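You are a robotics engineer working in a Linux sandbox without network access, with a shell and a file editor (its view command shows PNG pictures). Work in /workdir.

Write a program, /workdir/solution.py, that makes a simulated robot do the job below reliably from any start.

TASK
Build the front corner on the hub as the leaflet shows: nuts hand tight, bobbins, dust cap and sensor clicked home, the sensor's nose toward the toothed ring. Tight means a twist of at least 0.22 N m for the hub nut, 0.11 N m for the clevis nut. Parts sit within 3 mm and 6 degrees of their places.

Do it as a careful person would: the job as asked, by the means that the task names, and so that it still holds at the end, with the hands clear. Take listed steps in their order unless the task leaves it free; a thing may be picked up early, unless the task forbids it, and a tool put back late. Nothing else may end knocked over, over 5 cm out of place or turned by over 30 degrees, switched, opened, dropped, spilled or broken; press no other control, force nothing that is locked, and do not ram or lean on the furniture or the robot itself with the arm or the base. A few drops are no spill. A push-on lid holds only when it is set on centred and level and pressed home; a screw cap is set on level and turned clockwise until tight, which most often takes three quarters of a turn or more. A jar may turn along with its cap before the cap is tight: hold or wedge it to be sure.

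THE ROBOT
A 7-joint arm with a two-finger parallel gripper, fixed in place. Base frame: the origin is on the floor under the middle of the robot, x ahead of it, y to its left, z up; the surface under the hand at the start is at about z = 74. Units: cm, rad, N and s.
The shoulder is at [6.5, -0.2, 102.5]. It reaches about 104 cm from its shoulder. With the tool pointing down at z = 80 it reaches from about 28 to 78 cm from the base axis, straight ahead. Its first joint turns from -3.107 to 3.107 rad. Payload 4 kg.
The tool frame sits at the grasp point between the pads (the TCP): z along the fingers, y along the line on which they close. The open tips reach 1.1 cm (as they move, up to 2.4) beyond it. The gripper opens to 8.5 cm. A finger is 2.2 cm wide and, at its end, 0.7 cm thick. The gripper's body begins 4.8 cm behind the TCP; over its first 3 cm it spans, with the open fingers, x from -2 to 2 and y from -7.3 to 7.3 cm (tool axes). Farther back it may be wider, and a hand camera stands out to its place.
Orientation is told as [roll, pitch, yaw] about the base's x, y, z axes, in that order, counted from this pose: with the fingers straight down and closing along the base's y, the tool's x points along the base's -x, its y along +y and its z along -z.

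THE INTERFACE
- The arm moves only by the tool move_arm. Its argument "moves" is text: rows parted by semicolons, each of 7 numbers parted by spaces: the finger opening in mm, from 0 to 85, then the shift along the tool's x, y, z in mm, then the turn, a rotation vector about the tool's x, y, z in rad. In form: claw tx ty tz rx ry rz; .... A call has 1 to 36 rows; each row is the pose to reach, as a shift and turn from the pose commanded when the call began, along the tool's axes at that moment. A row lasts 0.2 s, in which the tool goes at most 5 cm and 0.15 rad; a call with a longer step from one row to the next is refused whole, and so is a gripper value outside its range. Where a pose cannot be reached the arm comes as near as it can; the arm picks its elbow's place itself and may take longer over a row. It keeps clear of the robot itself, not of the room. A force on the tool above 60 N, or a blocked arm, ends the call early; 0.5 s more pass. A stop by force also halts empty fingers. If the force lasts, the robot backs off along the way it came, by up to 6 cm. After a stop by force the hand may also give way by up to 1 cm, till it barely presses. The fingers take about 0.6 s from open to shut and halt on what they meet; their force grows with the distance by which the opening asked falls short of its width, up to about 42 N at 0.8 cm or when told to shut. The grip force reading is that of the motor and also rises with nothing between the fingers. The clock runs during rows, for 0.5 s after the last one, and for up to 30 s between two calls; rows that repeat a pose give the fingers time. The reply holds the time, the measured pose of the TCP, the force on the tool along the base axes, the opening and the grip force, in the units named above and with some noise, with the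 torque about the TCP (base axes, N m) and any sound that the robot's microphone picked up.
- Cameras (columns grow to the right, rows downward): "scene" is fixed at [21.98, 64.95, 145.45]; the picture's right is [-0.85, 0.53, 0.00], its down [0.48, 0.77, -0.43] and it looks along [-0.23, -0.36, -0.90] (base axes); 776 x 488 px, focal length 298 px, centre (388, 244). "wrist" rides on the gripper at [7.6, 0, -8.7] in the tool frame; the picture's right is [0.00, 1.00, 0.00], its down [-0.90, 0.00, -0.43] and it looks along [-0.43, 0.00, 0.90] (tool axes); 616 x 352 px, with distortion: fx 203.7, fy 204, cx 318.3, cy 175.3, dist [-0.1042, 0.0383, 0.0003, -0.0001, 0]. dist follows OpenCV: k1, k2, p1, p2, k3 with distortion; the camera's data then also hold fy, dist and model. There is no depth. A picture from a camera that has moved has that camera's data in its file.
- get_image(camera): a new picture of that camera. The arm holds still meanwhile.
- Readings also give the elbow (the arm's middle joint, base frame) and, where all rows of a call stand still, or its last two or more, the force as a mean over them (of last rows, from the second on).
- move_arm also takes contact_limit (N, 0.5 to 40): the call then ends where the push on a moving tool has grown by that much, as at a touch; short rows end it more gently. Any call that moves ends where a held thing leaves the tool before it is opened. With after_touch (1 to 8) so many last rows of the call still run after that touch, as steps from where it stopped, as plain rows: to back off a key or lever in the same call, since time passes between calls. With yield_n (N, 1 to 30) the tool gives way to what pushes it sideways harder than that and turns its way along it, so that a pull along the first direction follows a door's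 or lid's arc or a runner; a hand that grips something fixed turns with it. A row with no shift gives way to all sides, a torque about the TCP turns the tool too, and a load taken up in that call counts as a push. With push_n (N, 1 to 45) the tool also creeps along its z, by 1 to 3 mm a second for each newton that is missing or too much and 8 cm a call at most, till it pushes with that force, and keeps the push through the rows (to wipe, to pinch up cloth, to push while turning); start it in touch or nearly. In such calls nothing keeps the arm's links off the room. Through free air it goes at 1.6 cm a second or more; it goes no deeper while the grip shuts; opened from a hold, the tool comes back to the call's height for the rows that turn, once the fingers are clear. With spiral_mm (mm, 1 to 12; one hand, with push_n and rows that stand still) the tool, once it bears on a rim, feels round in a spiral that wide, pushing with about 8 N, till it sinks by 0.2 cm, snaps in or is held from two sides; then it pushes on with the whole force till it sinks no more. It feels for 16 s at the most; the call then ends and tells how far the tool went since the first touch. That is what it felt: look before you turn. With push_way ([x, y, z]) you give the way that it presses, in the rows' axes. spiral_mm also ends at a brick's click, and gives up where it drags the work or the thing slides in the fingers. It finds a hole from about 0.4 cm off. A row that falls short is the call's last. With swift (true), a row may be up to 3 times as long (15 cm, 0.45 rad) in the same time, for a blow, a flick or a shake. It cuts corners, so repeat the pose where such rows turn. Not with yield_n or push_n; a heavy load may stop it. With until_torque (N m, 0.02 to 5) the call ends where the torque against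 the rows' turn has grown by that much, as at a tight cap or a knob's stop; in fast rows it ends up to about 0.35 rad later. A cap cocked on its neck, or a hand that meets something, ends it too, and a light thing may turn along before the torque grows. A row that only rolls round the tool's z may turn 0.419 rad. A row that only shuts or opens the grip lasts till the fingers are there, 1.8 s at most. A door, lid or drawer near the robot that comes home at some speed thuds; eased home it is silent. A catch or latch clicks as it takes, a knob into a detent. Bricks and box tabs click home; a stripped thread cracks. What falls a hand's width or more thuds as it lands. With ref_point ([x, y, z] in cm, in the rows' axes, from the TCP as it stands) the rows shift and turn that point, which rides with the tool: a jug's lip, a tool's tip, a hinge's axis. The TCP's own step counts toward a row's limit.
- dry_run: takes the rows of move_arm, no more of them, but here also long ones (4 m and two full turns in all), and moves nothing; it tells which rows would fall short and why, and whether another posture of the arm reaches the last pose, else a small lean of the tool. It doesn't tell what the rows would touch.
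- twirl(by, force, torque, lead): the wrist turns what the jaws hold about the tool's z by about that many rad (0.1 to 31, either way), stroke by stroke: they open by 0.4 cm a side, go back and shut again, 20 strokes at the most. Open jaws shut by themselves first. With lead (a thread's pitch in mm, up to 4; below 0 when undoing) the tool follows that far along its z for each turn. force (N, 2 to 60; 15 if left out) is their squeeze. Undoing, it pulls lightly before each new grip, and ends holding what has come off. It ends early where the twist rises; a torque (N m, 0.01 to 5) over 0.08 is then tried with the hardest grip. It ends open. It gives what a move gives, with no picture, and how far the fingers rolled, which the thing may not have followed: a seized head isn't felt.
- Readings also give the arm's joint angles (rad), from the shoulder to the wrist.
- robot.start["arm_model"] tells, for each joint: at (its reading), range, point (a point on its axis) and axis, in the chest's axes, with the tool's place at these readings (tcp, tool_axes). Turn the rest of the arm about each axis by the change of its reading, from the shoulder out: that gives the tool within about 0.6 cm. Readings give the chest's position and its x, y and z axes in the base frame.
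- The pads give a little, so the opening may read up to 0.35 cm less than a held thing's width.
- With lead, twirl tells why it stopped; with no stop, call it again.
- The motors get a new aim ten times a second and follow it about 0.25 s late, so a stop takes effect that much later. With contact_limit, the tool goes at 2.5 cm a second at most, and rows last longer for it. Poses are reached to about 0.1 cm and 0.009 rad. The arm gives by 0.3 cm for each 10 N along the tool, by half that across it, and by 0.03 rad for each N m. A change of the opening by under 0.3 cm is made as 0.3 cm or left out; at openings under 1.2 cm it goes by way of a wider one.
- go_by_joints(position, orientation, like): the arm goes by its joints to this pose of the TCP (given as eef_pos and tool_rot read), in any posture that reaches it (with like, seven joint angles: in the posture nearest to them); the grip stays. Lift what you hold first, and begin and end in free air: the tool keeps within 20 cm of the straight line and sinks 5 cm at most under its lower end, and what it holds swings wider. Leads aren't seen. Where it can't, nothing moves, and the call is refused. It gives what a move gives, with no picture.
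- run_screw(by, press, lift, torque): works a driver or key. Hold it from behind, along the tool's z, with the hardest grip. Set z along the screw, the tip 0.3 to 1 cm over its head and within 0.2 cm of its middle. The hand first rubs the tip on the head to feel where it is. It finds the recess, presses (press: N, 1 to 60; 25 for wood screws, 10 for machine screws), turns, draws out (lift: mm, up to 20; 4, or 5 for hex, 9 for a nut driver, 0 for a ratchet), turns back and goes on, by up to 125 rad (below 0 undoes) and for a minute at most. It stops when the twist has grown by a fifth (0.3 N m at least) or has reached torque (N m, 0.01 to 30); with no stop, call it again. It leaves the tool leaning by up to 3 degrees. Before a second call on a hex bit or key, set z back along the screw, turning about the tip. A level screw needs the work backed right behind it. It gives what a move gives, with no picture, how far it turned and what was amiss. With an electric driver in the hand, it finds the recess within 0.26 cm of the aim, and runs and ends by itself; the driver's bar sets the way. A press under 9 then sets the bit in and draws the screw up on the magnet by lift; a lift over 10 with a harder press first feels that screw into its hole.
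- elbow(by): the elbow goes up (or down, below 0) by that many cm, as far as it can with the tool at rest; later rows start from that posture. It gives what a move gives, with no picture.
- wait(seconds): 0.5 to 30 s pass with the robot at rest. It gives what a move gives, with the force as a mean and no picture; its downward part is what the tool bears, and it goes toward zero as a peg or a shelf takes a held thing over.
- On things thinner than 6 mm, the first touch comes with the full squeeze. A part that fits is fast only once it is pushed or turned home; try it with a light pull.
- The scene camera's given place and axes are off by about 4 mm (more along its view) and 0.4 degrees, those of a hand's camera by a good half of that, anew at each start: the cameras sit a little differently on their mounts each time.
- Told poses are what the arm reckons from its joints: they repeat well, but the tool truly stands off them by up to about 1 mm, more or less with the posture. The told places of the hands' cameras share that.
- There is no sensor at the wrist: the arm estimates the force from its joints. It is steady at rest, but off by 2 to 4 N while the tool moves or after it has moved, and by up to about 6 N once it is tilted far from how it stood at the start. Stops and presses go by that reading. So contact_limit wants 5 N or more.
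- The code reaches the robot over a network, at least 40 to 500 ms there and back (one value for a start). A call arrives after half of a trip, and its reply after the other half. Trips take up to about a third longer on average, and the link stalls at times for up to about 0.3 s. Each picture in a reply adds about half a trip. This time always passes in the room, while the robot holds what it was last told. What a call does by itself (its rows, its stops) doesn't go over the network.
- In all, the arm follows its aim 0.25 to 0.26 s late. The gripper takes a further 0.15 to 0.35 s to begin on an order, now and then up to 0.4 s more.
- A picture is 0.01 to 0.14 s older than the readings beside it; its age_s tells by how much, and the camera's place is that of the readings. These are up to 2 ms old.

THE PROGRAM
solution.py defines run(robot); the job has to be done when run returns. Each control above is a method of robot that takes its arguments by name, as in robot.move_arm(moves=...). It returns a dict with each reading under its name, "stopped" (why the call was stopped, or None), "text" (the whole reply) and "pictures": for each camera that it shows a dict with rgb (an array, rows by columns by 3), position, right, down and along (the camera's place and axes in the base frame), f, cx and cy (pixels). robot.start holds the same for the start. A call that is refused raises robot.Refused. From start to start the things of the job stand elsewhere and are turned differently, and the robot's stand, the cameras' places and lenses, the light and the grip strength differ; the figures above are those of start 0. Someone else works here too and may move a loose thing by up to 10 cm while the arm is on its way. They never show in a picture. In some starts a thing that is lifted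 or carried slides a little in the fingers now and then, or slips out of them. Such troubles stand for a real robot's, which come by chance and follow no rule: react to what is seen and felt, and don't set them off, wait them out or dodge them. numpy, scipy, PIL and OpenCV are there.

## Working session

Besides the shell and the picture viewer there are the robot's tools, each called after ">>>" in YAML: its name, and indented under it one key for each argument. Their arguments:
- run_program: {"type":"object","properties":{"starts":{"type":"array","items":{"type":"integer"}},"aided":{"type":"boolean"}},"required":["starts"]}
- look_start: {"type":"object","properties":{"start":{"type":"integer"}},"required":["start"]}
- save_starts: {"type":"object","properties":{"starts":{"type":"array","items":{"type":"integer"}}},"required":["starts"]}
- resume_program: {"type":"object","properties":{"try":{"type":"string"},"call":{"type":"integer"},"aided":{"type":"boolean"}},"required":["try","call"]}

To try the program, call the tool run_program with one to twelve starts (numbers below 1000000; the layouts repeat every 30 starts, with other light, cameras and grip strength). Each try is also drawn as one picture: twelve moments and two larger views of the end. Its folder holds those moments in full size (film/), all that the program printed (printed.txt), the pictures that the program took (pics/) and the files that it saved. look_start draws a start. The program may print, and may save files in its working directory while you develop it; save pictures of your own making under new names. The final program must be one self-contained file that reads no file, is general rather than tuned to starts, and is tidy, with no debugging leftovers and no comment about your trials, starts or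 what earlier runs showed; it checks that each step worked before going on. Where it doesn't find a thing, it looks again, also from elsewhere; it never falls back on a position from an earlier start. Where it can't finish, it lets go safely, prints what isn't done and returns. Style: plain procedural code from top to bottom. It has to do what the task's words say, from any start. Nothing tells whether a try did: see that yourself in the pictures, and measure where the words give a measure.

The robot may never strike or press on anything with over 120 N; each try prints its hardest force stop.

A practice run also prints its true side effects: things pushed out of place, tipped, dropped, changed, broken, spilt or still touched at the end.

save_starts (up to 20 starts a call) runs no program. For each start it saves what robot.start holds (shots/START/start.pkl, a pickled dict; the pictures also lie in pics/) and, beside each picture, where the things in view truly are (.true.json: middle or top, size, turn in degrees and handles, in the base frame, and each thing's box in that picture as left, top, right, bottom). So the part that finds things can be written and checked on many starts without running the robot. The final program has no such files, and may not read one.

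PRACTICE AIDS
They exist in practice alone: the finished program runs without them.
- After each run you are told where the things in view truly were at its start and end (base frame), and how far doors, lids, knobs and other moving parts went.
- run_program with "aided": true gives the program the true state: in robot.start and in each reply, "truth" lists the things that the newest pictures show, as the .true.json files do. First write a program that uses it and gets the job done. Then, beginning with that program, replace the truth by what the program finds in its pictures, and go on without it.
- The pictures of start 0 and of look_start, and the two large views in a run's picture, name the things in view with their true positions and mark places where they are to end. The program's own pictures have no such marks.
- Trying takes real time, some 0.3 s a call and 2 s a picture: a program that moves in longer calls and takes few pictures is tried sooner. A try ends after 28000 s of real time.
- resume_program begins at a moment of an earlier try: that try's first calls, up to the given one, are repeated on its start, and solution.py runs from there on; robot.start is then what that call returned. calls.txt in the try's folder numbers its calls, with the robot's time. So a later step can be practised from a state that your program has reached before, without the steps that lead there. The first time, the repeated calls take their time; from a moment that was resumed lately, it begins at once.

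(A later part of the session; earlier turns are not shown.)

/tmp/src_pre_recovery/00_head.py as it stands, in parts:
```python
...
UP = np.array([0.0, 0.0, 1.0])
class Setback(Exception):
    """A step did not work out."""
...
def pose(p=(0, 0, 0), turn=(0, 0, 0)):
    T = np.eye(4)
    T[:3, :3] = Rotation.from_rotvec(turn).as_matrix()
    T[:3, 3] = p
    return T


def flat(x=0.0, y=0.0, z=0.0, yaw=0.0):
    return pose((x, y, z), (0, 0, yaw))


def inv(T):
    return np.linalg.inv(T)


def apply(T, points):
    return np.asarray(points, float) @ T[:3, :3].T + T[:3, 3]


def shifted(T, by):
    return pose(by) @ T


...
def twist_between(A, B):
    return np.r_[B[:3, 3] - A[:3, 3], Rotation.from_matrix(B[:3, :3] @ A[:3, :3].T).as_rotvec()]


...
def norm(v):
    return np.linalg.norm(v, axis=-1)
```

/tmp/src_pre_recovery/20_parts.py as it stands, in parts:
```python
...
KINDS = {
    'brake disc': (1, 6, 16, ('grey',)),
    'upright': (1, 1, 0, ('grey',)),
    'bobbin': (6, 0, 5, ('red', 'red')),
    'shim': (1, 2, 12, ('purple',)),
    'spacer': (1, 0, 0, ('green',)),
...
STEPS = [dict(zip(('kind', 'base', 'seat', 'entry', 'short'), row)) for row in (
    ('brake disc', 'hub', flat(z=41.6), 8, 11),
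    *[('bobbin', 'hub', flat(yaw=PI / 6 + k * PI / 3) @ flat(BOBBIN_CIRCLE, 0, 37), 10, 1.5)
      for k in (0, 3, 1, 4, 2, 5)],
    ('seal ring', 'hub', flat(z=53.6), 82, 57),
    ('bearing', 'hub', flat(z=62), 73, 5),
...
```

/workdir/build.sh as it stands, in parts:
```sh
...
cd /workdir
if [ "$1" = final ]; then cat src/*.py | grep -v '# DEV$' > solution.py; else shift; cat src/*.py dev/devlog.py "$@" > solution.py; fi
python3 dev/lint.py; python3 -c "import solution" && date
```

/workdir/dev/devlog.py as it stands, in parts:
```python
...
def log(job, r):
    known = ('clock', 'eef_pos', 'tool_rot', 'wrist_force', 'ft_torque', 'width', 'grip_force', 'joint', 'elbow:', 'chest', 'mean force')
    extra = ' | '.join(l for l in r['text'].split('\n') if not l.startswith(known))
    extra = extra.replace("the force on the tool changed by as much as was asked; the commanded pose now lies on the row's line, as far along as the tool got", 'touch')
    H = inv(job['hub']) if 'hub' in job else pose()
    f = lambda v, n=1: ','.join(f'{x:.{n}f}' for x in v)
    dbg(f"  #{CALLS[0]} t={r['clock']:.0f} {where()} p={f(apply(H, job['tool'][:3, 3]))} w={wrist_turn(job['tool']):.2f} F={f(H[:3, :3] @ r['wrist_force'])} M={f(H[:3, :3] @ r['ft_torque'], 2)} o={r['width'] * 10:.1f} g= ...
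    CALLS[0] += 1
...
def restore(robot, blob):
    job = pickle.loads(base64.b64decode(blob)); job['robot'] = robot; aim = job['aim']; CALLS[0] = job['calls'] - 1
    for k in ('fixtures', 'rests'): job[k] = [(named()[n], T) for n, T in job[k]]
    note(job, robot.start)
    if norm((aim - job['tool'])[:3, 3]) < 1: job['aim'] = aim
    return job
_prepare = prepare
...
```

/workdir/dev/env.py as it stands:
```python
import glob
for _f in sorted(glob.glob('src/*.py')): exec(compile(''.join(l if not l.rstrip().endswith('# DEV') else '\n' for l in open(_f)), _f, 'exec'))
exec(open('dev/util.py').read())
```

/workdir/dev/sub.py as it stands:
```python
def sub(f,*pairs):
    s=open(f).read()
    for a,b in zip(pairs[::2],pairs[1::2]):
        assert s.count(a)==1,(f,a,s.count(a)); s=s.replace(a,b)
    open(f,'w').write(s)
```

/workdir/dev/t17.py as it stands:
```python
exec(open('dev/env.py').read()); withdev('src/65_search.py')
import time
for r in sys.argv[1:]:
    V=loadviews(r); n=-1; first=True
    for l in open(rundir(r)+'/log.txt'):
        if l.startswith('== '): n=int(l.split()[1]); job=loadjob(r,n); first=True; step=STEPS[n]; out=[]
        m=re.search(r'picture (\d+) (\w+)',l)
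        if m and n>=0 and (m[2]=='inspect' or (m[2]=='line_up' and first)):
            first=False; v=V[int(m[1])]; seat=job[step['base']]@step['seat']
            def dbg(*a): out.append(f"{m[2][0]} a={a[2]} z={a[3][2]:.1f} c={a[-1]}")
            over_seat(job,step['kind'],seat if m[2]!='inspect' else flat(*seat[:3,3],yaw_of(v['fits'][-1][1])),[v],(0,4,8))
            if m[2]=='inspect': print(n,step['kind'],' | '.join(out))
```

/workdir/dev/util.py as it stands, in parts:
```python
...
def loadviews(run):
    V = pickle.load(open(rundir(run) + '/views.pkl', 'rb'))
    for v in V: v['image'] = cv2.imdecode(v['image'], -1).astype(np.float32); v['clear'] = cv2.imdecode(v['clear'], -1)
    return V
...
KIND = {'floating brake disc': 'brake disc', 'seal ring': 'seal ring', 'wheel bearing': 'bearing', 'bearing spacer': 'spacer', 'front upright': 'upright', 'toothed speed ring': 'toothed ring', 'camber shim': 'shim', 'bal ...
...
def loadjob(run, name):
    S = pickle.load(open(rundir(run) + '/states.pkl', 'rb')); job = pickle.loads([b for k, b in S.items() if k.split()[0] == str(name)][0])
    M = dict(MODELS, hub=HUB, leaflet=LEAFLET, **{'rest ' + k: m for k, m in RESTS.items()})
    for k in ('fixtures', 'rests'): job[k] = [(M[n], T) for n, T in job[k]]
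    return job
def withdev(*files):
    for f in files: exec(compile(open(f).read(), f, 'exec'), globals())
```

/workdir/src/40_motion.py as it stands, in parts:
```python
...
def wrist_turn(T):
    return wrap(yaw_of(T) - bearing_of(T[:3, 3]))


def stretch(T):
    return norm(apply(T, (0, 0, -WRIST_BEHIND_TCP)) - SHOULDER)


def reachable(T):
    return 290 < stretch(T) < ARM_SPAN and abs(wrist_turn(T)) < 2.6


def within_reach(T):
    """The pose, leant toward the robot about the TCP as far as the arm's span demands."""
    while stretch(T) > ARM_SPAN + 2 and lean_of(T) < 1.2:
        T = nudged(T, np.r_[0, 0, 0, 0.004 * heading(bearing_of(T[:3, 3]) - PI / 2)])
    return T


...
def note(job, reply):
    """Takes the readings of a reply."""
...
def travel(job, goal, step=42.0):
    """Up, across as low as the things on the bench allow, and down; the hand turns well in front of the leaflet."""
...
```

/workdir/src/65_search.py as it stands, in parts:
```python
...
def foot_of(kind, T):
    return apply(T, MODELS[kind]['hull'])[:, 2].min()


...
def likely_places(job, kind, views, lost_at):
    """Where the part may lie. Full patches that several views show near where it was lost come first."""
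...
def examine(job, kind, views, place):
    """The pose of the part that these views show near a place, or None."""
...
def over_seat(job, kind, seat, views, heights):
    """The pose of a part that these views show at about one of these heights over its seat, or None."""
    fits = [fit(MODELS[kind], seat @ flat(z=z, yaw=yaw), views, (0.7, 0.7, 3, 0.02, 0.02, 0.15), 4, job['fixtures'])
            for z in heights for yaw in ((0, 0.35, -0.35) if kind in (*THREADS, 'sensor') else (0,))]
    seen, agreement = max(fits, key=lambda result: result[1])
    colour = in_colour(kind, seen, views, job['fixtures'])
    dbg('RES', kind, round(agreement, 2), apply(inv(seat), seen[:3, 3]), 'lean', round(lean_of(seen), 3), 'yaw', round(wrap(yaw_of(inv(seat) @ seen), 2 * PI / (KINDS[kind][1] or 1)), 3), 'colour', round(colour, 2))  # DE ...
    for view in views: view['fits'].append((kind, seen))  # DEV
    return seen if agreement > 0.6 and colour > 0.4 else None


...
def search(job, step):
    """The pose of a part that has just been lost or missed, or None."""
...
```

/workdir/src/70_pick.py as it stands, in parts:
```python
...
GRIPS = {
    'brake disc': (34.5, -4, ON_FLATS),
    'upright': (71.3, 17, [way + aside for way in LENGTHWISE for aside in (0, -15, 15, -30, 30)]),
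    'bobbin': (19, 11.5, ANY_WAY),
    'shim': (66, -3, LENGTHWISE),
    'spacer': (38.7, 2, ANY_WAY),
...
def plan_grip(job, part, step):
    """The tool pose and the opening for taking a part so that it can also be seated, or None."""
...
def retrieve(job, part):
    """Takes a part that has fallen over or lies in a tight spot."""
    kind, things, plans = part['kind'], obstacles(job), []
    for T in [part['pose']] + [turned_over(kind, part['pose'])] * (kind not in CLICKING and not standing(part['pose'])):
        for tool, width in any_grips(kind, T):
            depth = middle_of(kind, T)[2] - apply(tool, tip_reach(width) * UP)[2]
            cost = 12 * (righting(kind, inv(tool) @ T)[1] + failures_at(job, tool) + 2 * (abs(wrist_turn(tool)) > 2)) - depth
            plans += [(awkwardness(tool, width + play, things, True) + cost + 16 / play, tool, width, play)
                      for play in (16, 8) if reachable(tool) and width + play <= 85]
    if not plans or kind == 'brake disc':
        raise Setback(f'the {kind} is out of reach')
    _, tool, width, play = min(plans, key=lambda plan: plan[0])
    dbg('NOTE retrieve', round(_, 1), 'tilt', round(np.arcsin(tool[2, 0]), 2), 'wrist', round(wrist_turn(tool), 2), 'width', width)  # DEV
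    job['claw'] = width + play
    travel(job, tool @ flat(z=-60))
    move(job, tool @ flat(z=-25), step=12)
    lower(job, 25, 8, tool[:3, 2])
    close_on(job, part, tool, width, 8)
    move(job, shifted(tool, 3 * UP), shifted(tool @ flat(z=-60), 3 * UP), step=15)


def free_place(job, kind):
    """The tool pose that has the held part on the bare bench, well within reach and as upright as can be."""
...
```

```bash
cd /workdir && cat > dev/t16.py <<'E'
exec(open('dev/env.py').read()); withdev('src/65_search.py','src/70_pick.py')
import time
ims=[]
def drive(job,rows,goal):
    g=np.array([twist_between(a,b) for a,b in zip([job['aim']]+rows,rows+[goal])]); job['aim']=job['tool']=goal
    if norm(g[:,:3]).max()>50 or norm(g[:,3:]).max()>.15 or min(map(stretch,rows+[goal]))<290: print('   ROWS',len(rows),norm(g[:,:3]).max(),norm(g[:,3:]).max(),min(map(stretch,rows)))
def send(job,poses,**k): job['aim']=job['tool']=poses[-1]
def set_claw(job,o): job['claw']=o; job['opening']=W[0]
_c=close_on
def close_on(job,part,tool,width,ex): W[0]=width if part['kind']!='seal ring' or width<40 else 43; _c(job,part,tool,width,ex)
W=[0]
for r in ('038_start3','038_start5'):
    V=loadviews(r); job=loadjob(r,1); job['grips tried']=[]
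    for i in range(27,len(V),3):
        t=V[i]['truth']; kind=KIND[t['name']]; c=np.multiply(t['centre'],10); t0=time.time(); job['held']=None
        P=likely_places(job,kind,V[21:27],c+(60,0,0)); k=int(np.argmin([norm(p-c) for p in P])) if P else None
        print(kind,'true',apply(inv(job['hub']),c).round(1),t['tilt'],'rank',k,'of',len(P),None if k is None else (P[k]-c).round(),round(time.time()-t0,1)); t0=time.time()
        T=examine(job,kind,V[i:i+3],P[k] if P and norm(P[k]-c)<40 else c+(5,5,5)); t1=time.time()
        if T is not None:
            part=dict(kind=kind,pose=T,listed=False); job['upright']=job['hub']@flat(z=62)
            if not plan_grip(job,part,[s for s in STEPS if s['kind']==kind][0]):
                retrieve(job,part); t2=time.time(); tool=free_place(job,kind); travel(job,shifted(tool,45*UP))
                print('   lay',apply(inv(job['hub']),tool[:3,3]).round(),round(wrist_turn(tool),2),np.arcsin(tool[2,0]).round(2),(tool@job['held'])[2,2].round(2),'drop',round(foot_of(kind,tool@job['held'])-job['bench'],1),'t',round(t1-t0,1),round(t2-t1,1),round(time.time()-t2,1))
E
python3 dev/t16.py 2>&1 | grep -v "miss\|edges"
```

```text
brake disc true [-294.2   24.3   18.4] 0 rank 0 of 6 [ 1. -0.  3.] 1.6
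NOTE examine brake disc 1.13 at [-294.   24.   18.] [0. 0. 1.] over 15.8
    plan brake disc 11.8 lean 0.0
bobbin true [84.1 46.3 20.4] 90 rank 0 of 3 [ 2. -2. -6.] 1.8
NOTE examine bobbin 0.76 at [85. 47. 20.] [0.97 0.25 0.  ] over 11.5
    plan bobbin inf lean None
NOTE retrieve 7.7 tilt 0.0 wrist 0.33 width 18.4
   lay [-250.  -95.   27.] 0.0 0.0 0.0 drop -0.0 t 1.8 0.2 0.2
bobbin true [-58.7 -20.2  18.4] 64 rank 0 of 3 [ 3. -4. -5.] 1.9
NOTE examine bobbin 0.74 at [-62. -19.  23.] [ 0.55  0.12 -0.83] over 10.8
    plan bobbin inf lean None
NOTE retrieve 17.2 tilt 0.3 wrist -1.58 width 19
   lay [300. -70.  18.] -1.05 1.25 -0.02 drop 1.5 t 2.2 0.2 0.3
dust cap true [  72.1 -112.8    7.4] 180 rank 0 of 4 [-0.  0. -0.] 1.8
      hollow 0.72 0.78
      hollow 0.88 1.0
      hollow 0.71 0.79
NOTE examine dust cap 0.81 at [  72. -113.    9.] [-0. -0. -1.] over 2.7
    plan dust cap inf lean None
NOTE retrieve 19.2 tilt 0.0 wrist -0.01 width 32
   ROWS 18 16.115490860186583 0.13106366256535917 280.4281921244077
   lay [-225.  -70.   24.] -1.4 0.0 -1.0 drop -0.0 t 2.6 0.5 0.2
sensor true [113.8  52.   17.4] 90 rank 0 of 5 [-9. -3. -3.] 5.9
NOTE examine sensor 0.82 at [114.  56.  19.] [-1.    0.03  0.  ] over 11.5
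    plan sensor inf lean None
NOTE retrieve 7.0 tilt 0.0 wrist 0.1 width 36.0
   lay [-175.  -45.   25.] 0.0 0.0 0.0 drop -0.0 t 11.3 0.2 0.2
clevis nut true [ 40.3 -75.3  17.4] 90 rank 0 of 7 [-2.  0. -3.] 2.3
NOTE examine clevis nut 0.56 at [ 39. -76.  18.] [-0.66  0.75  0.  ] over 10.8
    plan clevis nut inf lean None
NOTE retrieve 11.5 tilt 1.15 wrist 0.74 width 13.8
   ROWS 14 30.789953336441176 0.13104626309220369 228.09586865294077
   ROWS 7 15.00000000000003 3.469446951953614e-18 289.63702370673747
   ROWS 9 39.66030053562125 0.08907896778454488 282.3701162394473
   lay [200. -20.  21.] 1.4 1.15 -0.0 drop 0.0 t 1.5 0.4 0.2
brake disc true [-236.8   44.6   18.6] 1 rank 0 of 4 [ -2.  -1. -11.] 1.5
NOTE examine brake disc 1.08 at [-238.   44.   17.] [ 0.03 -0.    1.  ] over 12.5
    plan brake disc 12.4 lean 0.03
seal ring true [-177.6 -125.2    4.6] 180 rank 0 of 17 [-0. -0.  2.] 2.2
NOTE examine seal ring 1.13 at [-178. -126.    3.] [ 0. -0.  1.] over 0.7
    plan seal ring 3.0 lean 0.0
bobbin true [-121.7  -59.5    9.6] 63 rank 0 of 3 [-8.  5.  4.] 1.7
NOTE examine bobbin 0.89 at [-123.  -60.    8.] [-0.9  -0.11  0.42] over -0.7
    plan bobbin inf lean None
NOTE retrieve -1.4 tilt 0.0 wrist 1.34 width 19
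   lay [200. -70.  24.] 1.4 1.14 1.0 drop 0.0 t 1.9 0.2 0.2
bobbin true [  0.7 -32.1  56.6] 90 rank 0 of 3 [ 1.  2. -4.] 1.7
NOTE examine bobbin 0.77 at [ -1. -32.  56.] [ 0.64 -0.77 -0.  ] over 46.7
    plan bobbin inf lean None
NOTE retrieve 11.5 tilt 1.15 wrist 0.63 width 19
   ROWS 17 16.999881752211195 0.13361481578185305 284.5638149627726
   lay [200. -70.  33.] 0.0 -0.42 1.0 drop 0.0 t 2.0 0.2 0.2
bobbin true [-73.5  16.8  20.6] 90 rank 2 of 3 [-0. -3. -7.] 1.7
NOTE examine bobbin 0.84 at [-75.  17.  19.] [-0.82 -0.58 -0.  ] over 9.9
    plan bobbin inf lean None
NOTE retrieve 3.4 tilt -0.45 wrist 1.95 width 19
   lay [200. -70.  24.] 1.4 1.12 1.0 drop 0.0 t 2.0 0.2 0.2
sensor true [157.8  27.    7.6] 90 rank 0 of 5 [ 9. -1. -0.] 5.8
NOTE examine sensor 0.67 at [156.  25.  10.] [ 0.92 -0.38 -0.01] over 2.2
    plan sensor inf lean None
NOTE retrieve 2.2 tilt -0.45 wrist -1.73 width 15.8
   lay [200. -70.  35.] 1.4 1.13 1.0 drop 0.0 t 12.5 0.2 0.2
```

```bash
cd /workdir && cat > /tmp/ed4.py <<'E'
exec(open('dev/sub.py').read())
sub('src/65_search.py',
"return seen if agreement > 0.6 and colour > 0.4 else None", "return seen if agreement > 0.6 and (colour > 0.55 or KINDS[kind][3] == ('black',)) else None")
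sub('src/40_motion.py', "return 290 < stretch(T)", "return 270 < stretch(T)")
sub('src/70_pick.py', "for play in (16, 8) if reachable(tool) and width + play <= 85]", "for play in (16, 8) if reachable(tool) and reachable(tool @ flat(z=-60)) and width + play <= 85]")
sub('dev/devlog.py', """q3={r['joint angles'][2]:.1f}""", """q={f(r['joint angles'][2:])}""",
"    note(job, robot.start)\n", "    note(job, robot.start)\n    for p in job['loose']: p['listed'] = True\n")
sub('R', "m=re.search(r'lean (\\S+) yaw (\\S+)',l)", "m=re.search(r'lean (\\S+) yaw (\\S+)',l); a+=('c'+l.split()[-1])*('colour' in l and float(l.split()[-1])<.7)")
E
python3 /tmp/ed4.py; cat > dev/drop.py <<'E'
# forces one drop on the way to the seat for the kinds in DROPS
_travel = travel; DROPPED = set(); RNG = []
def travel(job, goal, step=42.0):
    n = len(job['to do'])
    if sys._getframe(1).f_code.co_name != 'put_on' or n in DROPPED or job['taken']['kind'] not in DROPS: return _travel(job, goal, step)
    if not RNG: RNG.append(np.random.default_rng(int(job['hub'][0, 3] * 100)))
    DROPPED.add(n); kind = job['taken']['kind']
    rows = []; real = globals()['drive']; globals()['drive'] = lambda j, r, g: rows.extend(r + [g] * 5)
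    _travel(job, goal, step); globals()['drive'] = real
    k = int((len(rows) - 5) * RNG[0].uniform(0.0, 0.95)); rows = [within_reach(T) for T in rows[:k + 3]]
    if k > 30: real(job, rows[:k - 20], rows[k - 20]); rows = rows[k - 20:]; k = 20
    w = min(GRIPS[kind][0] + 5, 85); begin = job['aim']
    text = '; '.join(' '.join(f'{v:.5f}' for v in np.r_[job['claw'] if i < k else w, twist_between(pose(), inv(begin) @ T)]) for i, T in enumerate(rows))
    note(job, job['robot'].move_arm(moves=text)); job['held'] = None; job['claw'] = w
    raise Setback(f"FORCED drop at {apply(inv(job['hub']), job['tool'][:3, 3]).round()}")
E
echo "STOP = 8; DROPS = ('bobbin', 'seal ring')" > /tmp/stop.py; bash build.sh dev dev/drop.py /tmp/stop.py
```

```text
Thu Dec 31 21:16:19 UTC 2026
```

>>> run_program:
  starts: [6,7,12,29]

```text
start 6: the program ran to its end; ended at 1604 s after 777 calls; force stops 0; side effects: none; picture: runs/039_start6/film.png
truly, at the start (base frame, cm): floating brake disc middle [31.6, 64.6, 75.8], turned -48.0 degrees; seal ring middle [34.0, 35.7, 74.4], turned -41.0 degrees; wheel bearing middle [45.3, 25.6, 74.6], turned 134.0 degrees; bearing spacer middle [30.2, 29.6, 74.7], turned -90.0 degrees; front upright middle [76.2, 27.1, 76.9], turned 154.0 degrees; wheel bearing middle [46.2, 57.9, 74.6], turned -105.0 degrees; toothed speed ring middle [50.9, 18.0, 74.5], turned -30.0 degrees; camber shim middle [78.8, 7.7, 75.3], turned 24.0 degrees; ball joint clevis middle [65.9, 3.5, 74.6], turned -44.0 degrees; drive bobbin middle [15.9, 51.3, 75.4], turned -48.0 degrees; drive bobbin middle [18.7, 48.2, 75.4], turned -48.0 degrees; drive bobbin middle [21.5, 45.1, 75.4], turned -48.0 degrees; drive bobbin middle [19.0,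 54.2, 75.4], turned -48.0 degrees; drive bobbin middle [21.8, 51.1, 75.4], turned -48.0 degrees; drive bobbin middle [24.6, 48.0, 75.4], turned -48.0 degrees; hub nut middle [56.2, 8.9, 74.6], turned -19.0 degrees
truly, at the end (base frame, cm): floating brake disc middle [51.6, 37.5, 78.4], turned -105.0 degrees; seal ring middle [51.6, 37.5, 79.8], turned 120.0 degrees; wheel bearing middle [45.3, 25.6, 74.6], turned 134.0 degrees; bearing spacer middle [30.2, 29.6, 74.7], turned -90.0 degrees; front upright middle [76.2, 27.1, 76.9], turned 154.0 degrees; wheel bearing middle [46.2, 57.9, 74.6], turned -105.0 degrees; toothed speed ring middle [50.9, 18.0, 74.5], turned -30.0 degrees; camber shim middle [78.8, 7.7, 75.3], turned 24.0 degrees; ball joint clevis middle [65.9, 3.5, 74.6], turned -44.0 degrees; drive bobbin middle [47.7, 33.5, 78.7], turned -89.0 degrees; drive bobbin middle [57.0, 36.0, 78.7], turned -18.0 degrees; drive bobbin middle [33.0, 43.9, 74.9], turned -160.0 degrees; drive bobbin middle [46.2, 38.9, 78.7], turned -123.0 degrees; drive bobbin middle [55.6, 41.4, 78.7], turned -60.0 degrees; hub nut middle [56.2, 8.9, 74.6], turned -19.0 degrees; dust cap middle [62.7, 24.3, 74.7], turned -32.0 degrees
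Setback: FORCED drop at [ 49.  29. 100.].
Setback: the fingers did not close well on the bobbin.
Setback: FORCED drop at [-49. -28. 102.].
Setback: FORCED drop at [-271.  -94.   98.].
Setback: FORCED drop at [-235. -118.   99.].
Setback: no bobbin is to be seen.
Setback: no bobbin is to be seen.
Setback: no bobbin is to be seen.
Setback: no bobbin is to be seen.
Setback: FORCED drop at [-65. -80. 123.].
Not fitted: bearing, spacer, upright, bearing, toothed ring, hub nut, dust cap, sensor, shim, clevis, clevis nut, clevis nut

start 7: the program did not end by itself; ended at 1315 s after 717 calls; force stops 0; side effects: none; picture: runs/039_start7/film.png
truly, at the start (base frame, cm): floating brake disc middle [15.0, 73.2, 75.8], turned -66.0 degrees; seal ring middle [16.0, 49.4, 74.4], turned -13.0 degrees; wheel bearing middle [39.4, 62.2, 74.6], turned -26.0 degrees; bearing spacer middle [52.2, 48.7, 74.7], turned -157.0 degrees; front upright middle [66.8, 34.1, 76.9], turned -87.0 degrees; wheel bearing middle [23.5, 37.4, 74.6], turned -149.0 degrees; toothed speed ring middle [31.7, 28.5, 74.5], turned -70.0 degrees; camber shim middle [48.5, 21.1, 75.3], turned 80.0 degrees; ball joint clevis middle [67.3, 1.1, 74.6], turned 49.0 degrees; drive bobbin middle [-4.1, 62.0, 75.4], turned -36.0 degrees; drive bobbin middle [-0.7, 59.5, 75.4], turned -36.0 degrees; drive bobbin middle [2.7, 57.0, 75.4], turned -36.0 degrees; drive bobbin middle [-1.6, 65.4, 75.4], turned -36.0 degrees; drive bobbin middle [1.8, 62.9, 75.4], turned -36.0 degrees; drive bobbin middle [5.2, 60.4, 75.4], turned -36.0 degrees; hub nut middle [40.8, 17.1, 74.6], turned -31.0 degrees
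truly, at the end (base frame, cm): floating brake disc middle [34.0, 48.1, 78.4], turned 15.0 degrees; seal ring middle [33.9, 48.1, 79.8], turned 40.0 degrees; wheel bearing middle [39.4, 62.2, 74.6], turned -26.0 degrees; bearing spacer middle [52.2, 48.7, 74.7], turned -157.0 degrees; front upright middle [66.8, 34.1, 76.9], turned -87.0 degrees; wheel bearing middle [23.5, 37.4, 74.6], turned -149.0 degrees; toothed speed ring middle [31.7, 28.5, 74.5], turned -70.0 degrees; camber shim middle [48.5, 21.1, 75.3], turned 80.0 degrees; ball joint clevis middle [67.3, 1.1, 74.6], turned 49.0 degrees; drive bobbin middle [35.4, 42.7, 78.7], turned 171.0 degrees; drive bobbin middle [30.0, 44.1, 78.7], turned -22.0 degrees; drive bobbin middle [39.3, 46.6, 78.7], turned 136.0 degrees; drive bobbin middle [10.3, 65.4, 74.9], turned 27.0 degrees; drive bobbin middle [28.5, 49.5, 78.7], turned -109.0 degrees; drive bobbin middle [37.9, 52.1, 78.7], turned -36.0 degrees; hub nut middle [40.8, 17.1, 74.6], turned -31.0 degrees
Setback: FORCED drop at [ 50.  28. 116.].
Setback: FORCED drop at [-260.  -99.  100.].
Setback: FORCED drop at [-233.  -60.  100.].
Setback: FORCED drop at [-146. -102.  100.].
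Setback: no bobbin is to be seen.
Setback: the fingers did not close well on the bobbin.
Setback: no bobbin is to be seen.
Setback: FORCED drop at [ -86. -113.   98.].
Setback: FORCED drop at [-129. -111.   91.].
Not fitted: bearing, spacer, upright, bearing, toothed ring, hub nut, dust cap, sensor, shim, clevis, clevis nut, clevis nut

start 12: the program ran to its end; ended at 830 s after 507 calls; force stops 0; side effects: none; picture: runs/039_start12/film.png
truly, at the start (base frame, cm): floating brake disc middle [23.2, 65.0, 75.8], turned -78.0 degrees; seal ring middle [15.3, 42.4, 74.4], turned -56.0 degrees; wheel bearing middle [38.9, 58.7, 74.6], turned 10.0 degrees; bearing spacer middle [28.9, 21.9, 74.7], turned 71.0 degrees; front upright middle [62.4, 35.4, 76.9], turned -38.0 degrees; wheel bearing middle [23.6, 33.8, 74.6], turned -141.0 degrees; toothed speed ring middle [38.8, 17.9, 74.5], turned -45.0 degrees; camber shim middle [70.6, 18.2, 75.3], turned 20.0 degrees; ball joint clevis middle [52.7, 7.2, 74.6], turned 178.0 degrees; drive bobbin middle [1.2, 57.3, 75.4], turned -47.0 degrees; drive bobbin middle [4.1, 54.3, 75.4], turned -47.0 degrees; drive bobbin middle [6.9, 51.2, 75.4], turned -47.0 degrees; drive bobbin middle [4.2, 60.2, 75.4], turned -47.0 degrees; drive bobbin middle [7.1, 57.1, 75.4], turned -47.0 degrees; drive bobbin middle [10.0, 54.1, 75.4], turned -47.0 degrees; hub nut middle [47.1, 14.2, 74.6], turned -47.0 degrees
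truly, at the end (base frame, cm): floating brake disc middle [41.0, 41.0, 78.4], turned 15.0 degrees; seal ring middle [41.0, 41.0, 79.8], turned -91.0 degrees; wheel bearing middle [38.9, 58.7, 74.6], turned 10.0 degrees; bearing spacer middle [28.9, 21.9, 74.7], turned 71.0 degrees; front upright middle [62.4, 35.4, 76.9], turned -38.0 degrees; wheel bearing middle [23.6, 33.8, 74.6], turned -141.0 degrees; toothed speed ring middle [38.8, 17.9, 74.5], turned -45.0 degrees; camber shim middle [70.6, 18.2, 75.3], turned 20.0 degrees; ball joint clevis middle [52.7, 7.2, 74.6], turned 178.0 degrees; drive bobbin middle [45.0, 45.0, 78.7], turned -110.0 degrees; drive bobbin middle [39.6, 46.4, 78.7], turned -70.0 degrees; drive bobbin middle [28.8, 49.5, 74.9], turned -175.0 degrees; drive bobbin middle [35.6, 42.5, 78.7], turned -118.0 degrees; drive bobbin middle [46.4, 39.6, 78.7], turned -138.0 degrees; drive bobbin middle [37.0, 37.1, 78.7], turned 70.0 degrees; hub nut middle [47.1, 14.2, 74.6], turned -47.0 degrees
Setback: FORCED drop at [-353. -126.   79.].
Setback: FORCED drop at [-318. -103.   99.].
Setback: FORCED drop at [-397. -167.   98.].
Setback: FORCED drop at [  1. -57.  99.].
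Setback: FORCED drop at [-58.  21. 100.].
Setback: the arm was stopped on its way.
Setback: no bobbin is to be seen.
Setback: no bobbin is to be seen.
Setback: FORCED drop at [-183. -165.   89.].
Not fitted: bearing, spacer, upright, bearing, toothed ring, hub nut, dust cap, sensor, shim, clevis, clevis nut, clevis nut

start 29: the program ran to its end; ended at 1312 s after 708 calls; force stops 0; side effects: none; picture: runs/039_start29/film.png
truly, at the start (base frame, cm): floating brake disc middle [71.2, 41.9, 75.8], turned -84.0 degrees; seal ring middle [58.6, 27.0, 74.4], turned 72.0 degrees; wheel bearing middle [70.6, 26.1, 74.6], turned -56.0 degrees; bearing spacer middle [54.5, 5.0, 74.7], turned 121.0 degrees; front upright middle [79.6, -16.8, 76.9], turned 80.0 degrees; wheel bearing middle [83.1, 29.9, 74.6], turned -172.0 degrees; toothed speed ring middle [50.5, -4.1, 74.5], turned -109.0 degrees; camber shim middle [68.9, -31.1, 75.3], turned -16.0 degrees; ball joint clevis middle [53.3, -21.3, 74.6], turned -22.0 degrees; drive bobbin middle [51.6, 46.2, 75.4], turned -104.0 degrees; drive bobbin middle [50.6, 42.1, 75.4], turned -104.0 degrees; drive bobbin middle [49.6, 38.0, 75.4], turned -104.0 degrees; drive bobbin middle [55.7, 45.2, 75.4], turned -104.0 degrees; drive bobbin middle [54.7, 41.1, 75.4], turned -104.0 degrees; drive bobbin middle [53.7, 37.0, 75.4], turned -104.0 degrees; hub nut middle [54.0, -11.4, 74.6], turned -94.0 degrees
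truly, at the end (base frame, cm): floating brake disc middle [68.0, 10.0, 78.4], turned 30.0 degrees; seal ring middle [68.0, 10.0, 80.1], turned 90.0 degrees; wheel bearing middle [70.6, 26.1, 74.6], turned -56.0 degrees; bearing spacer middle [54.5, 5.0, 74.7], turned 121.0 degrees; front upright middle [79.6, -16.8, 76.9], turned 80.0 degrees; wheel bearing middle [83.1, 29.9, 74.6], turned -172.0 degrees; toothed speed ring middle [50.5, -4.1, 74.5], turned -109.0 degrees; camber shim middle [68.9, -31.1, 75.3], turned -16.0 degrees; ball joint clevis middle [53.3, -21.3, 74.6], turned -22.0 degrees; drive bobbin middle [73.6, 10.0, 78.7], turned -150.0 degrees; drive bobbin middle [65.2, 14.8, 78.7], turned -179.0 degrees; drive bobbin middle [58.0, 19.2, 74.9], turned -142.0 degrees; drive bobbin middle [70.8, 5.2, 78.7], turned -3.0 degrees; drive bobbin middle [65.2, 5.2, 78.7], turned 71.0 degrees; drive bobbin middle [62.4, 10.0, 78.7], turned -128.0 degrees; hub nut middle [54.0, -11.4, 74.6], turned -94.0 degrees
Setback: the brake disc slipped out of the fingers.
Setback: FORCED drop at [-234.  -79.   99.].
Setback: FORCED drop at [-310. -132.   93.].
Setback: FORCED drop at [-346. -153.   92.].
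Setback: the bobbin is not where it was seen.
Setback: FORCED drop at [-28. -91. 100.].
Setback: the bobbin is not where it was seen.
Setback: the fingers met something on their way to the bobbin.
Setback: the fingers met something on their way to the bobbin.
Setback: the fingers met something on their way to the bobbin.
Setback: the fingers met something on their way to the bobbin.
Setback: the bobbin slipped out of the fingers.
Setback: the bobbin is not where it was seen.
Setback: FORCED drop at [ 49. -29. 101.].
Setback: FORCED drop at [-10.  -6. 178.].
Not fitted: bearing, spacer, upright, bearing, toothed ring, hub nut, dust cap, sensor, shim, clevis, clevis nut, clevis nut
```

```bash
cd /workdir; sed -i "s/out.append(f'#{t} '+l)$/out.append(f'#{t} '+re.sub(r' +',' ',l.replace('NOTE ','').replace('SETBACK','!!').replace('. ',' ')))/" R; ./R 039_start6; ./R 039_start7; tail -3 runs/039_start7/printed.txt; tail -3 runs/039_start7/log.txt
```

```text
##### runs/039_start6
0 brake disc: h h =0.97(0.1 -1.0 -1.1) yaw-0.001 
1 bobbin: #45 !! FORCED drop at [ 49 29 100.] =0.27c0.0(1.6 1.9 6.3) #77 examine bobbin 0.83 at [110 183 8.] [ 0.82 -0.57 -0 ] over -0.5 #77 retrieve 9.8 tilt 0.3 wrist -0.4 width 18.4 #84 lay tilt 0.0 wrist 0.0 [-184 -97 9.] -0.0 #99 examine bobbin 0.81 at [-175 -94 8.] [ 0.98 0.18 -0 ] over -0.9 #99 retrieve 0.9 tilt -0.45 wrist -1.59 width 19 #104 !! the fingers did not close well on the bobbin #118 examine bobbin 0.85 at [-214 -164 9.] [-0.67 0.74 -0 ] over 0.2 #118 retrieve 22.2 tilt 0.0 wrist -1.18 width 18.4 #125 lay tilt 0.0 wrist 0.0 [-166 -93 9.] 0.0 #140 examine bobbin 0.81 at [-175 -96 9.] [-0.97 -0.24 -0 ] over -0.3 #140 retrieve 0.9 tilt -0.45 wrist 1.55 width 19 H1.0[-0.8 1.3 1 -1] (1.0 -0.1) #148 lay tilt 1.12 wrist -1.4 [-183 -112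 -0.] 1.0 H0.86[-1.4 2.3 1 200] (0.9 -0.1) H0.95[-0.8 1.8 17 7] (0.99 0.1) H0.96[-0.5 1.5 21 10] (0.97 0.1) snap L-0.6 T0.6 T0.4 =0.91(-0.1 -0.1 -0.8) 
2 bobbin: #182 !! FORCED drop at [-49 -28 102.] =0.21c0.0(0.1 -2.1 8.8) #202 examine bobbin 0.88 at [-177 -86 -0.] [0 0 1.] over -9.2 #226 examine bobbin 0.9 at [-177 -86 0.] [0 0 1.] over -9.0 H0.86[-1.3 2.5 0 -0] (0.97 0.2) snap L-0.9 T0.9 T0.7 =0.99(-0.3 -0.2 -1.4) 
3 bobbin: #275 examine bobbin 0.86 at [-177 -86 0.] [0 0 1.] over -9.1 #319 !! FORCED drop at [-271 -94 98.] #333 examine bobbin 0.85 at [-328 -55 8.] [ 0.64 -0.66 0.4 ] over -1.1 #333 retrieve 10.7 tilt 0.0 wrist -1.27 width 18.4 #340 lay tilt 0.0 wrist 0.0 [-183 -96 5.] 0.4 thud, thud #355 examine bobbin 0.89 at [-177 -86 0.] [0 0 1.] over -9.0 h h L0.0 T1.5 snap T0.2 =1.0(-0.3 -0.4 -1.0) 
4 bobbin: #425 examine bobbin 0.94 at [-177 -86 0.] [0 0 1.] over -9.1 #469 !! FORCED drop at [-235 -118 99.] #483 examine bobbin 1.1 at [-316 -140 22.] [0 0 1.] over 12.9 H0.96[-1.3 1.5 10 -2] (0.99 -0.5) L0.1 T2.1 snap T0.5 =0.97(0.0 -0.0 -0.8) 
5 bobbin: #514 examine bobbin 0.89 at [-177 -86 0.] [0 0 1.] over -8.8 #538 examine bobbin 0.9 at [-177 -86 0.] [0 0 1.] over -9.0 #562 examine bobbin -0.8 at [-163 10 -16.] [0 0 1.] over -25.0 #562 !! no bobbin is to be seen #577 examine bobbin 0.88 at [-177 -86 -0.] [0 0 1.] over -9.2 #601 examine bobbin 0.89 at [-177 -86 0.] [0 0 1.] over -9.1 #619 !! no bobbin is to be seen #623 skipped 
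6 bobbin: #634 examine bobbin 0.89 at [-177 -86 0.] [0 0 1.] over -9.0 #658 examine bobbin 0.88 at [-177 -86 0.] [0 0 1.] over -9.0 #676 !! no bobbin is to be seen #691 examine bobbin 0.87 at [-177 -86 0.] [0 0 1.] over -9.0 #715 examine bobbin 0.9 at [-177 -86 0.] [0 0 1.] over -9.2 #733 !! no bobbin is to be seen #737 skipped 
7 seal ring: #744 !! FORCED drop at [-65 -80 123.] #758 examine seal ring 1.14 at [-115 -127 3.] [0 0 1.] over 0.5 h L-3.7 =0.99c0.09(1.0 -0.4 -2.9) 
8 bearing:
777 774 real 1806
##### runs/039_start7
0 brake disc: h h =0.95(-0.0 -1.1 -1.2) yaw-0.006 
1 bobbin: #44 !! FORCED drop at [ 50 28 116.] =0.21c0.0(-0.1 -1.3 4.3) #64 examine bobbin 0.94 at [ 50 -24 53.] [-0.8 -0.31 -0.52] over 40.8 #64 retrieve 7.4 tilt 0.0 wrist 0.2 width 18.4 #71 lay tilt 0.0 wrist 0.0 [ 481 -175 17.] -0.52 #86 examine bobbin 0.8 at [ 476 -160 9.] [0.85 0.53 0 ] over -0.3 #86 retrieve 0.2 tilt -0.45 wrist -0.28 width 19 H0.9[-0.3 4.8 333 -16] (0.4 -0.8) #94 lay tilt 0.78 wrist 1.37 [-191 -180 0.] 1.0 H0.91[-2.0 3.4 -34 -9] (0.79 0.9) H0.87[1.6 -1.2 60 -193] (0.8 0.0) H0.86[1.6 -1.2 57 -194] (0.8 0.0) L-2.5 T1.6 snap T0.1 =0.99(0.2 -0.3 -1.7) 
2 bobbin: #131 !! FORCED drop at [-260 -99 100.] #145 examine bobbin 1.08 at [-317 -117 22.] [0 0 1.] over 13.0 H0.92[-1.4 2.4 19 -10] (0.95 -0.2) L3.9 L-0.7 T1.5 snap T0.0 =1.0(0.2 0.3 -2.1) 
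3 bobbin: #174 !! FORCED drop at [-233 -60 100.] #188 examine bobbin 0.84 at [-290 -45 -0.] [0 0 1.] over -9.3 H0.86[-1.0 1.6 -5 2] (0.86 -0.0) L0.2 T1.5 snap T0.3 =1.0(-0.1 -0.2 -1.8) 
4 bobbin: #257 examine bobbin 0.76 at [-290 -45 0.] [0 0 1.] over -8.8 #301 !! FORCED drop at [-146 -102 100.] #315 examine bobbin 0.88 at [-181 -107 0.] [0 0 1.] over -9.0 #333 examine bobbin 0.85 at [-290 -45 1.] [0 0 1.] over -8.7 H0.93[-1.4 2.5 8 -4] (0.98 -0.1) L0.1 snap T0.9 T0.0 =1.0(-0.2 -0.2 -1.9) 
5 bobbin: #388 examine bobbin 0.92 at [-181 -107 0.] [0 0 1.] over -9.1 #394 examine bobbin 0.86 at [-290 -45 0.] [0 0 1.] over -9.0 #418 examine bobbin 1.0 at [-181 -107 -0.] [0 0 1.] over -9.5 #436 !! no bobbin is to be seen #451 examine bobbin 0.56 at [44 29 59.] [ 0.84 -0.06 0.55] over 49.1 #451 retrieve 0.0 tilt 0.0 wrist -1.8 width 19 #456 !! the fingers did not close well on the bobbin #470 examine bobbin 0.92 at [-181 -107 -0.] [0 0 1.] over -9.3 #476 examine bobbin 0.89 at [-290 -45 0.] [0 0 1.] over -9.1 #494 examine bobbin 0.83 at [-290 -44 1.] [0 0 1.] over -8.7 #512 examine bobbin 0.91 at [-182 -107 0.] [0 0 1.] over -9.1 #524 !! no bobbin is to be seen #528 skipped 
6 bobbin: #539 examine bobbin -0.11 at [-0 49 88.] [ 0.03 -0.21 0.98] over 77.5 #545 examine bobbin 0.85 at [-290 -45 0.] [0 0 1.] over -9.0 #563 examine bobbin 0.85 at [-181 -107 9.] [-0.03 -0.03 -1 ] over -0.6 #563 retrieve 11.7 tilt -0.45 wrist 0.04 width 19 #570 lay tilt 1.13 wrist 1.4 [-183 -174 13.] 0.0 #585 examine bobbin 0.83 at [-188 -177 8.] [-0.78 -0.39 0.48] over -1.9 #585 retrieve -1.0 tilt 0.0 wrist 1.28 width 19 H1.0[-0.9 2.5 -26 9] (1.0 1.0) #592 lay tilt 1.07 wrist 1.42 [-189 -178 0.] 1.0 #604 !! FORCED drop at [ -86 -113 98.] #618 examine bobbin 0.78 at [-158 -169 9.] [-0.14 -0.99 -0 ] over -0.5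 #618 retrieve 7.2 tilt 0.0 wrist -0.84 width 19 #625 lay tilt -0.0 wrist 1.4 [-189 -179 9.] -0.0 #640 examine bobbin 0.77 at [-180 -174 8.] [ 0.87 0.49 -0 ] over -0.7 #640 retrieve 1.1 tilt -0.45 wrist -1.75 width 19 H1.0[-2.0 1.8 5 8] (1.0 -1.0) #648 lay tilt 1.12 wrist 1.42 [-191 -179 0.] 1.0 H0.89[-0.8 1.9 9 5] (0.9 0.2) L-0.4 T1.5 snap T0.3 =1.0(0.2 -0.4 -1.2) 
7 seal ring: #681 !! FORCED drop at [-129 -111 91.] #695 examine seal ring 1.18 at [-167 -108 3.] [0 0 1.] over 0.4 H0.75[1.6 -0.3 64 -39] (0.57 1.2) H0.82[-0.1 1.3 7 -116] (0.85 0.2) H0.79[-0.0 1.0 11 -132] (0.8 0.3) L-4.6 =1.0c0.11(1.4 0.1 -3.6) 
8 bearing:
717 714 real 1335
Setback: FORCED drop at [ -86. -113.   98.].
Setback: FORCED drop at [-129. -111.   91.].
Not fitted: bearing, spacer, upright, bearing, toothed ring, hub nut, dust cap, sensor, shim, clevis, clevis nut, clevis nut
  #715 t=1310 set_claw<regroup p=-0.4,-0.7,165.0 w=-0.09 F=0.1,-1.0,-2.1 M=0.14,-0.06,-0.09 o=66.0 g=0 q=-0.8,1.2,0.6,1.4,-0.5 
  #716 t=1313 drive<move p=-2.1,1.8,195.1 w=-0.10 F=-0.6,-1.1,-1.7 M=0.09,-0.12,-0.24 o=66.0 g=0 q=-0.8,1.1,0.6,1.5,-0.5 
  #717 t=1315 drive<travel p=-0.3,-89.8,259.7 w=-0.31 F=0.3,0.3,-1.6 M=-0.12,-0.08,-0.19 o=85.1 g=0 q=-0.9,1.4,0.5,1.3,-0.7 
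```

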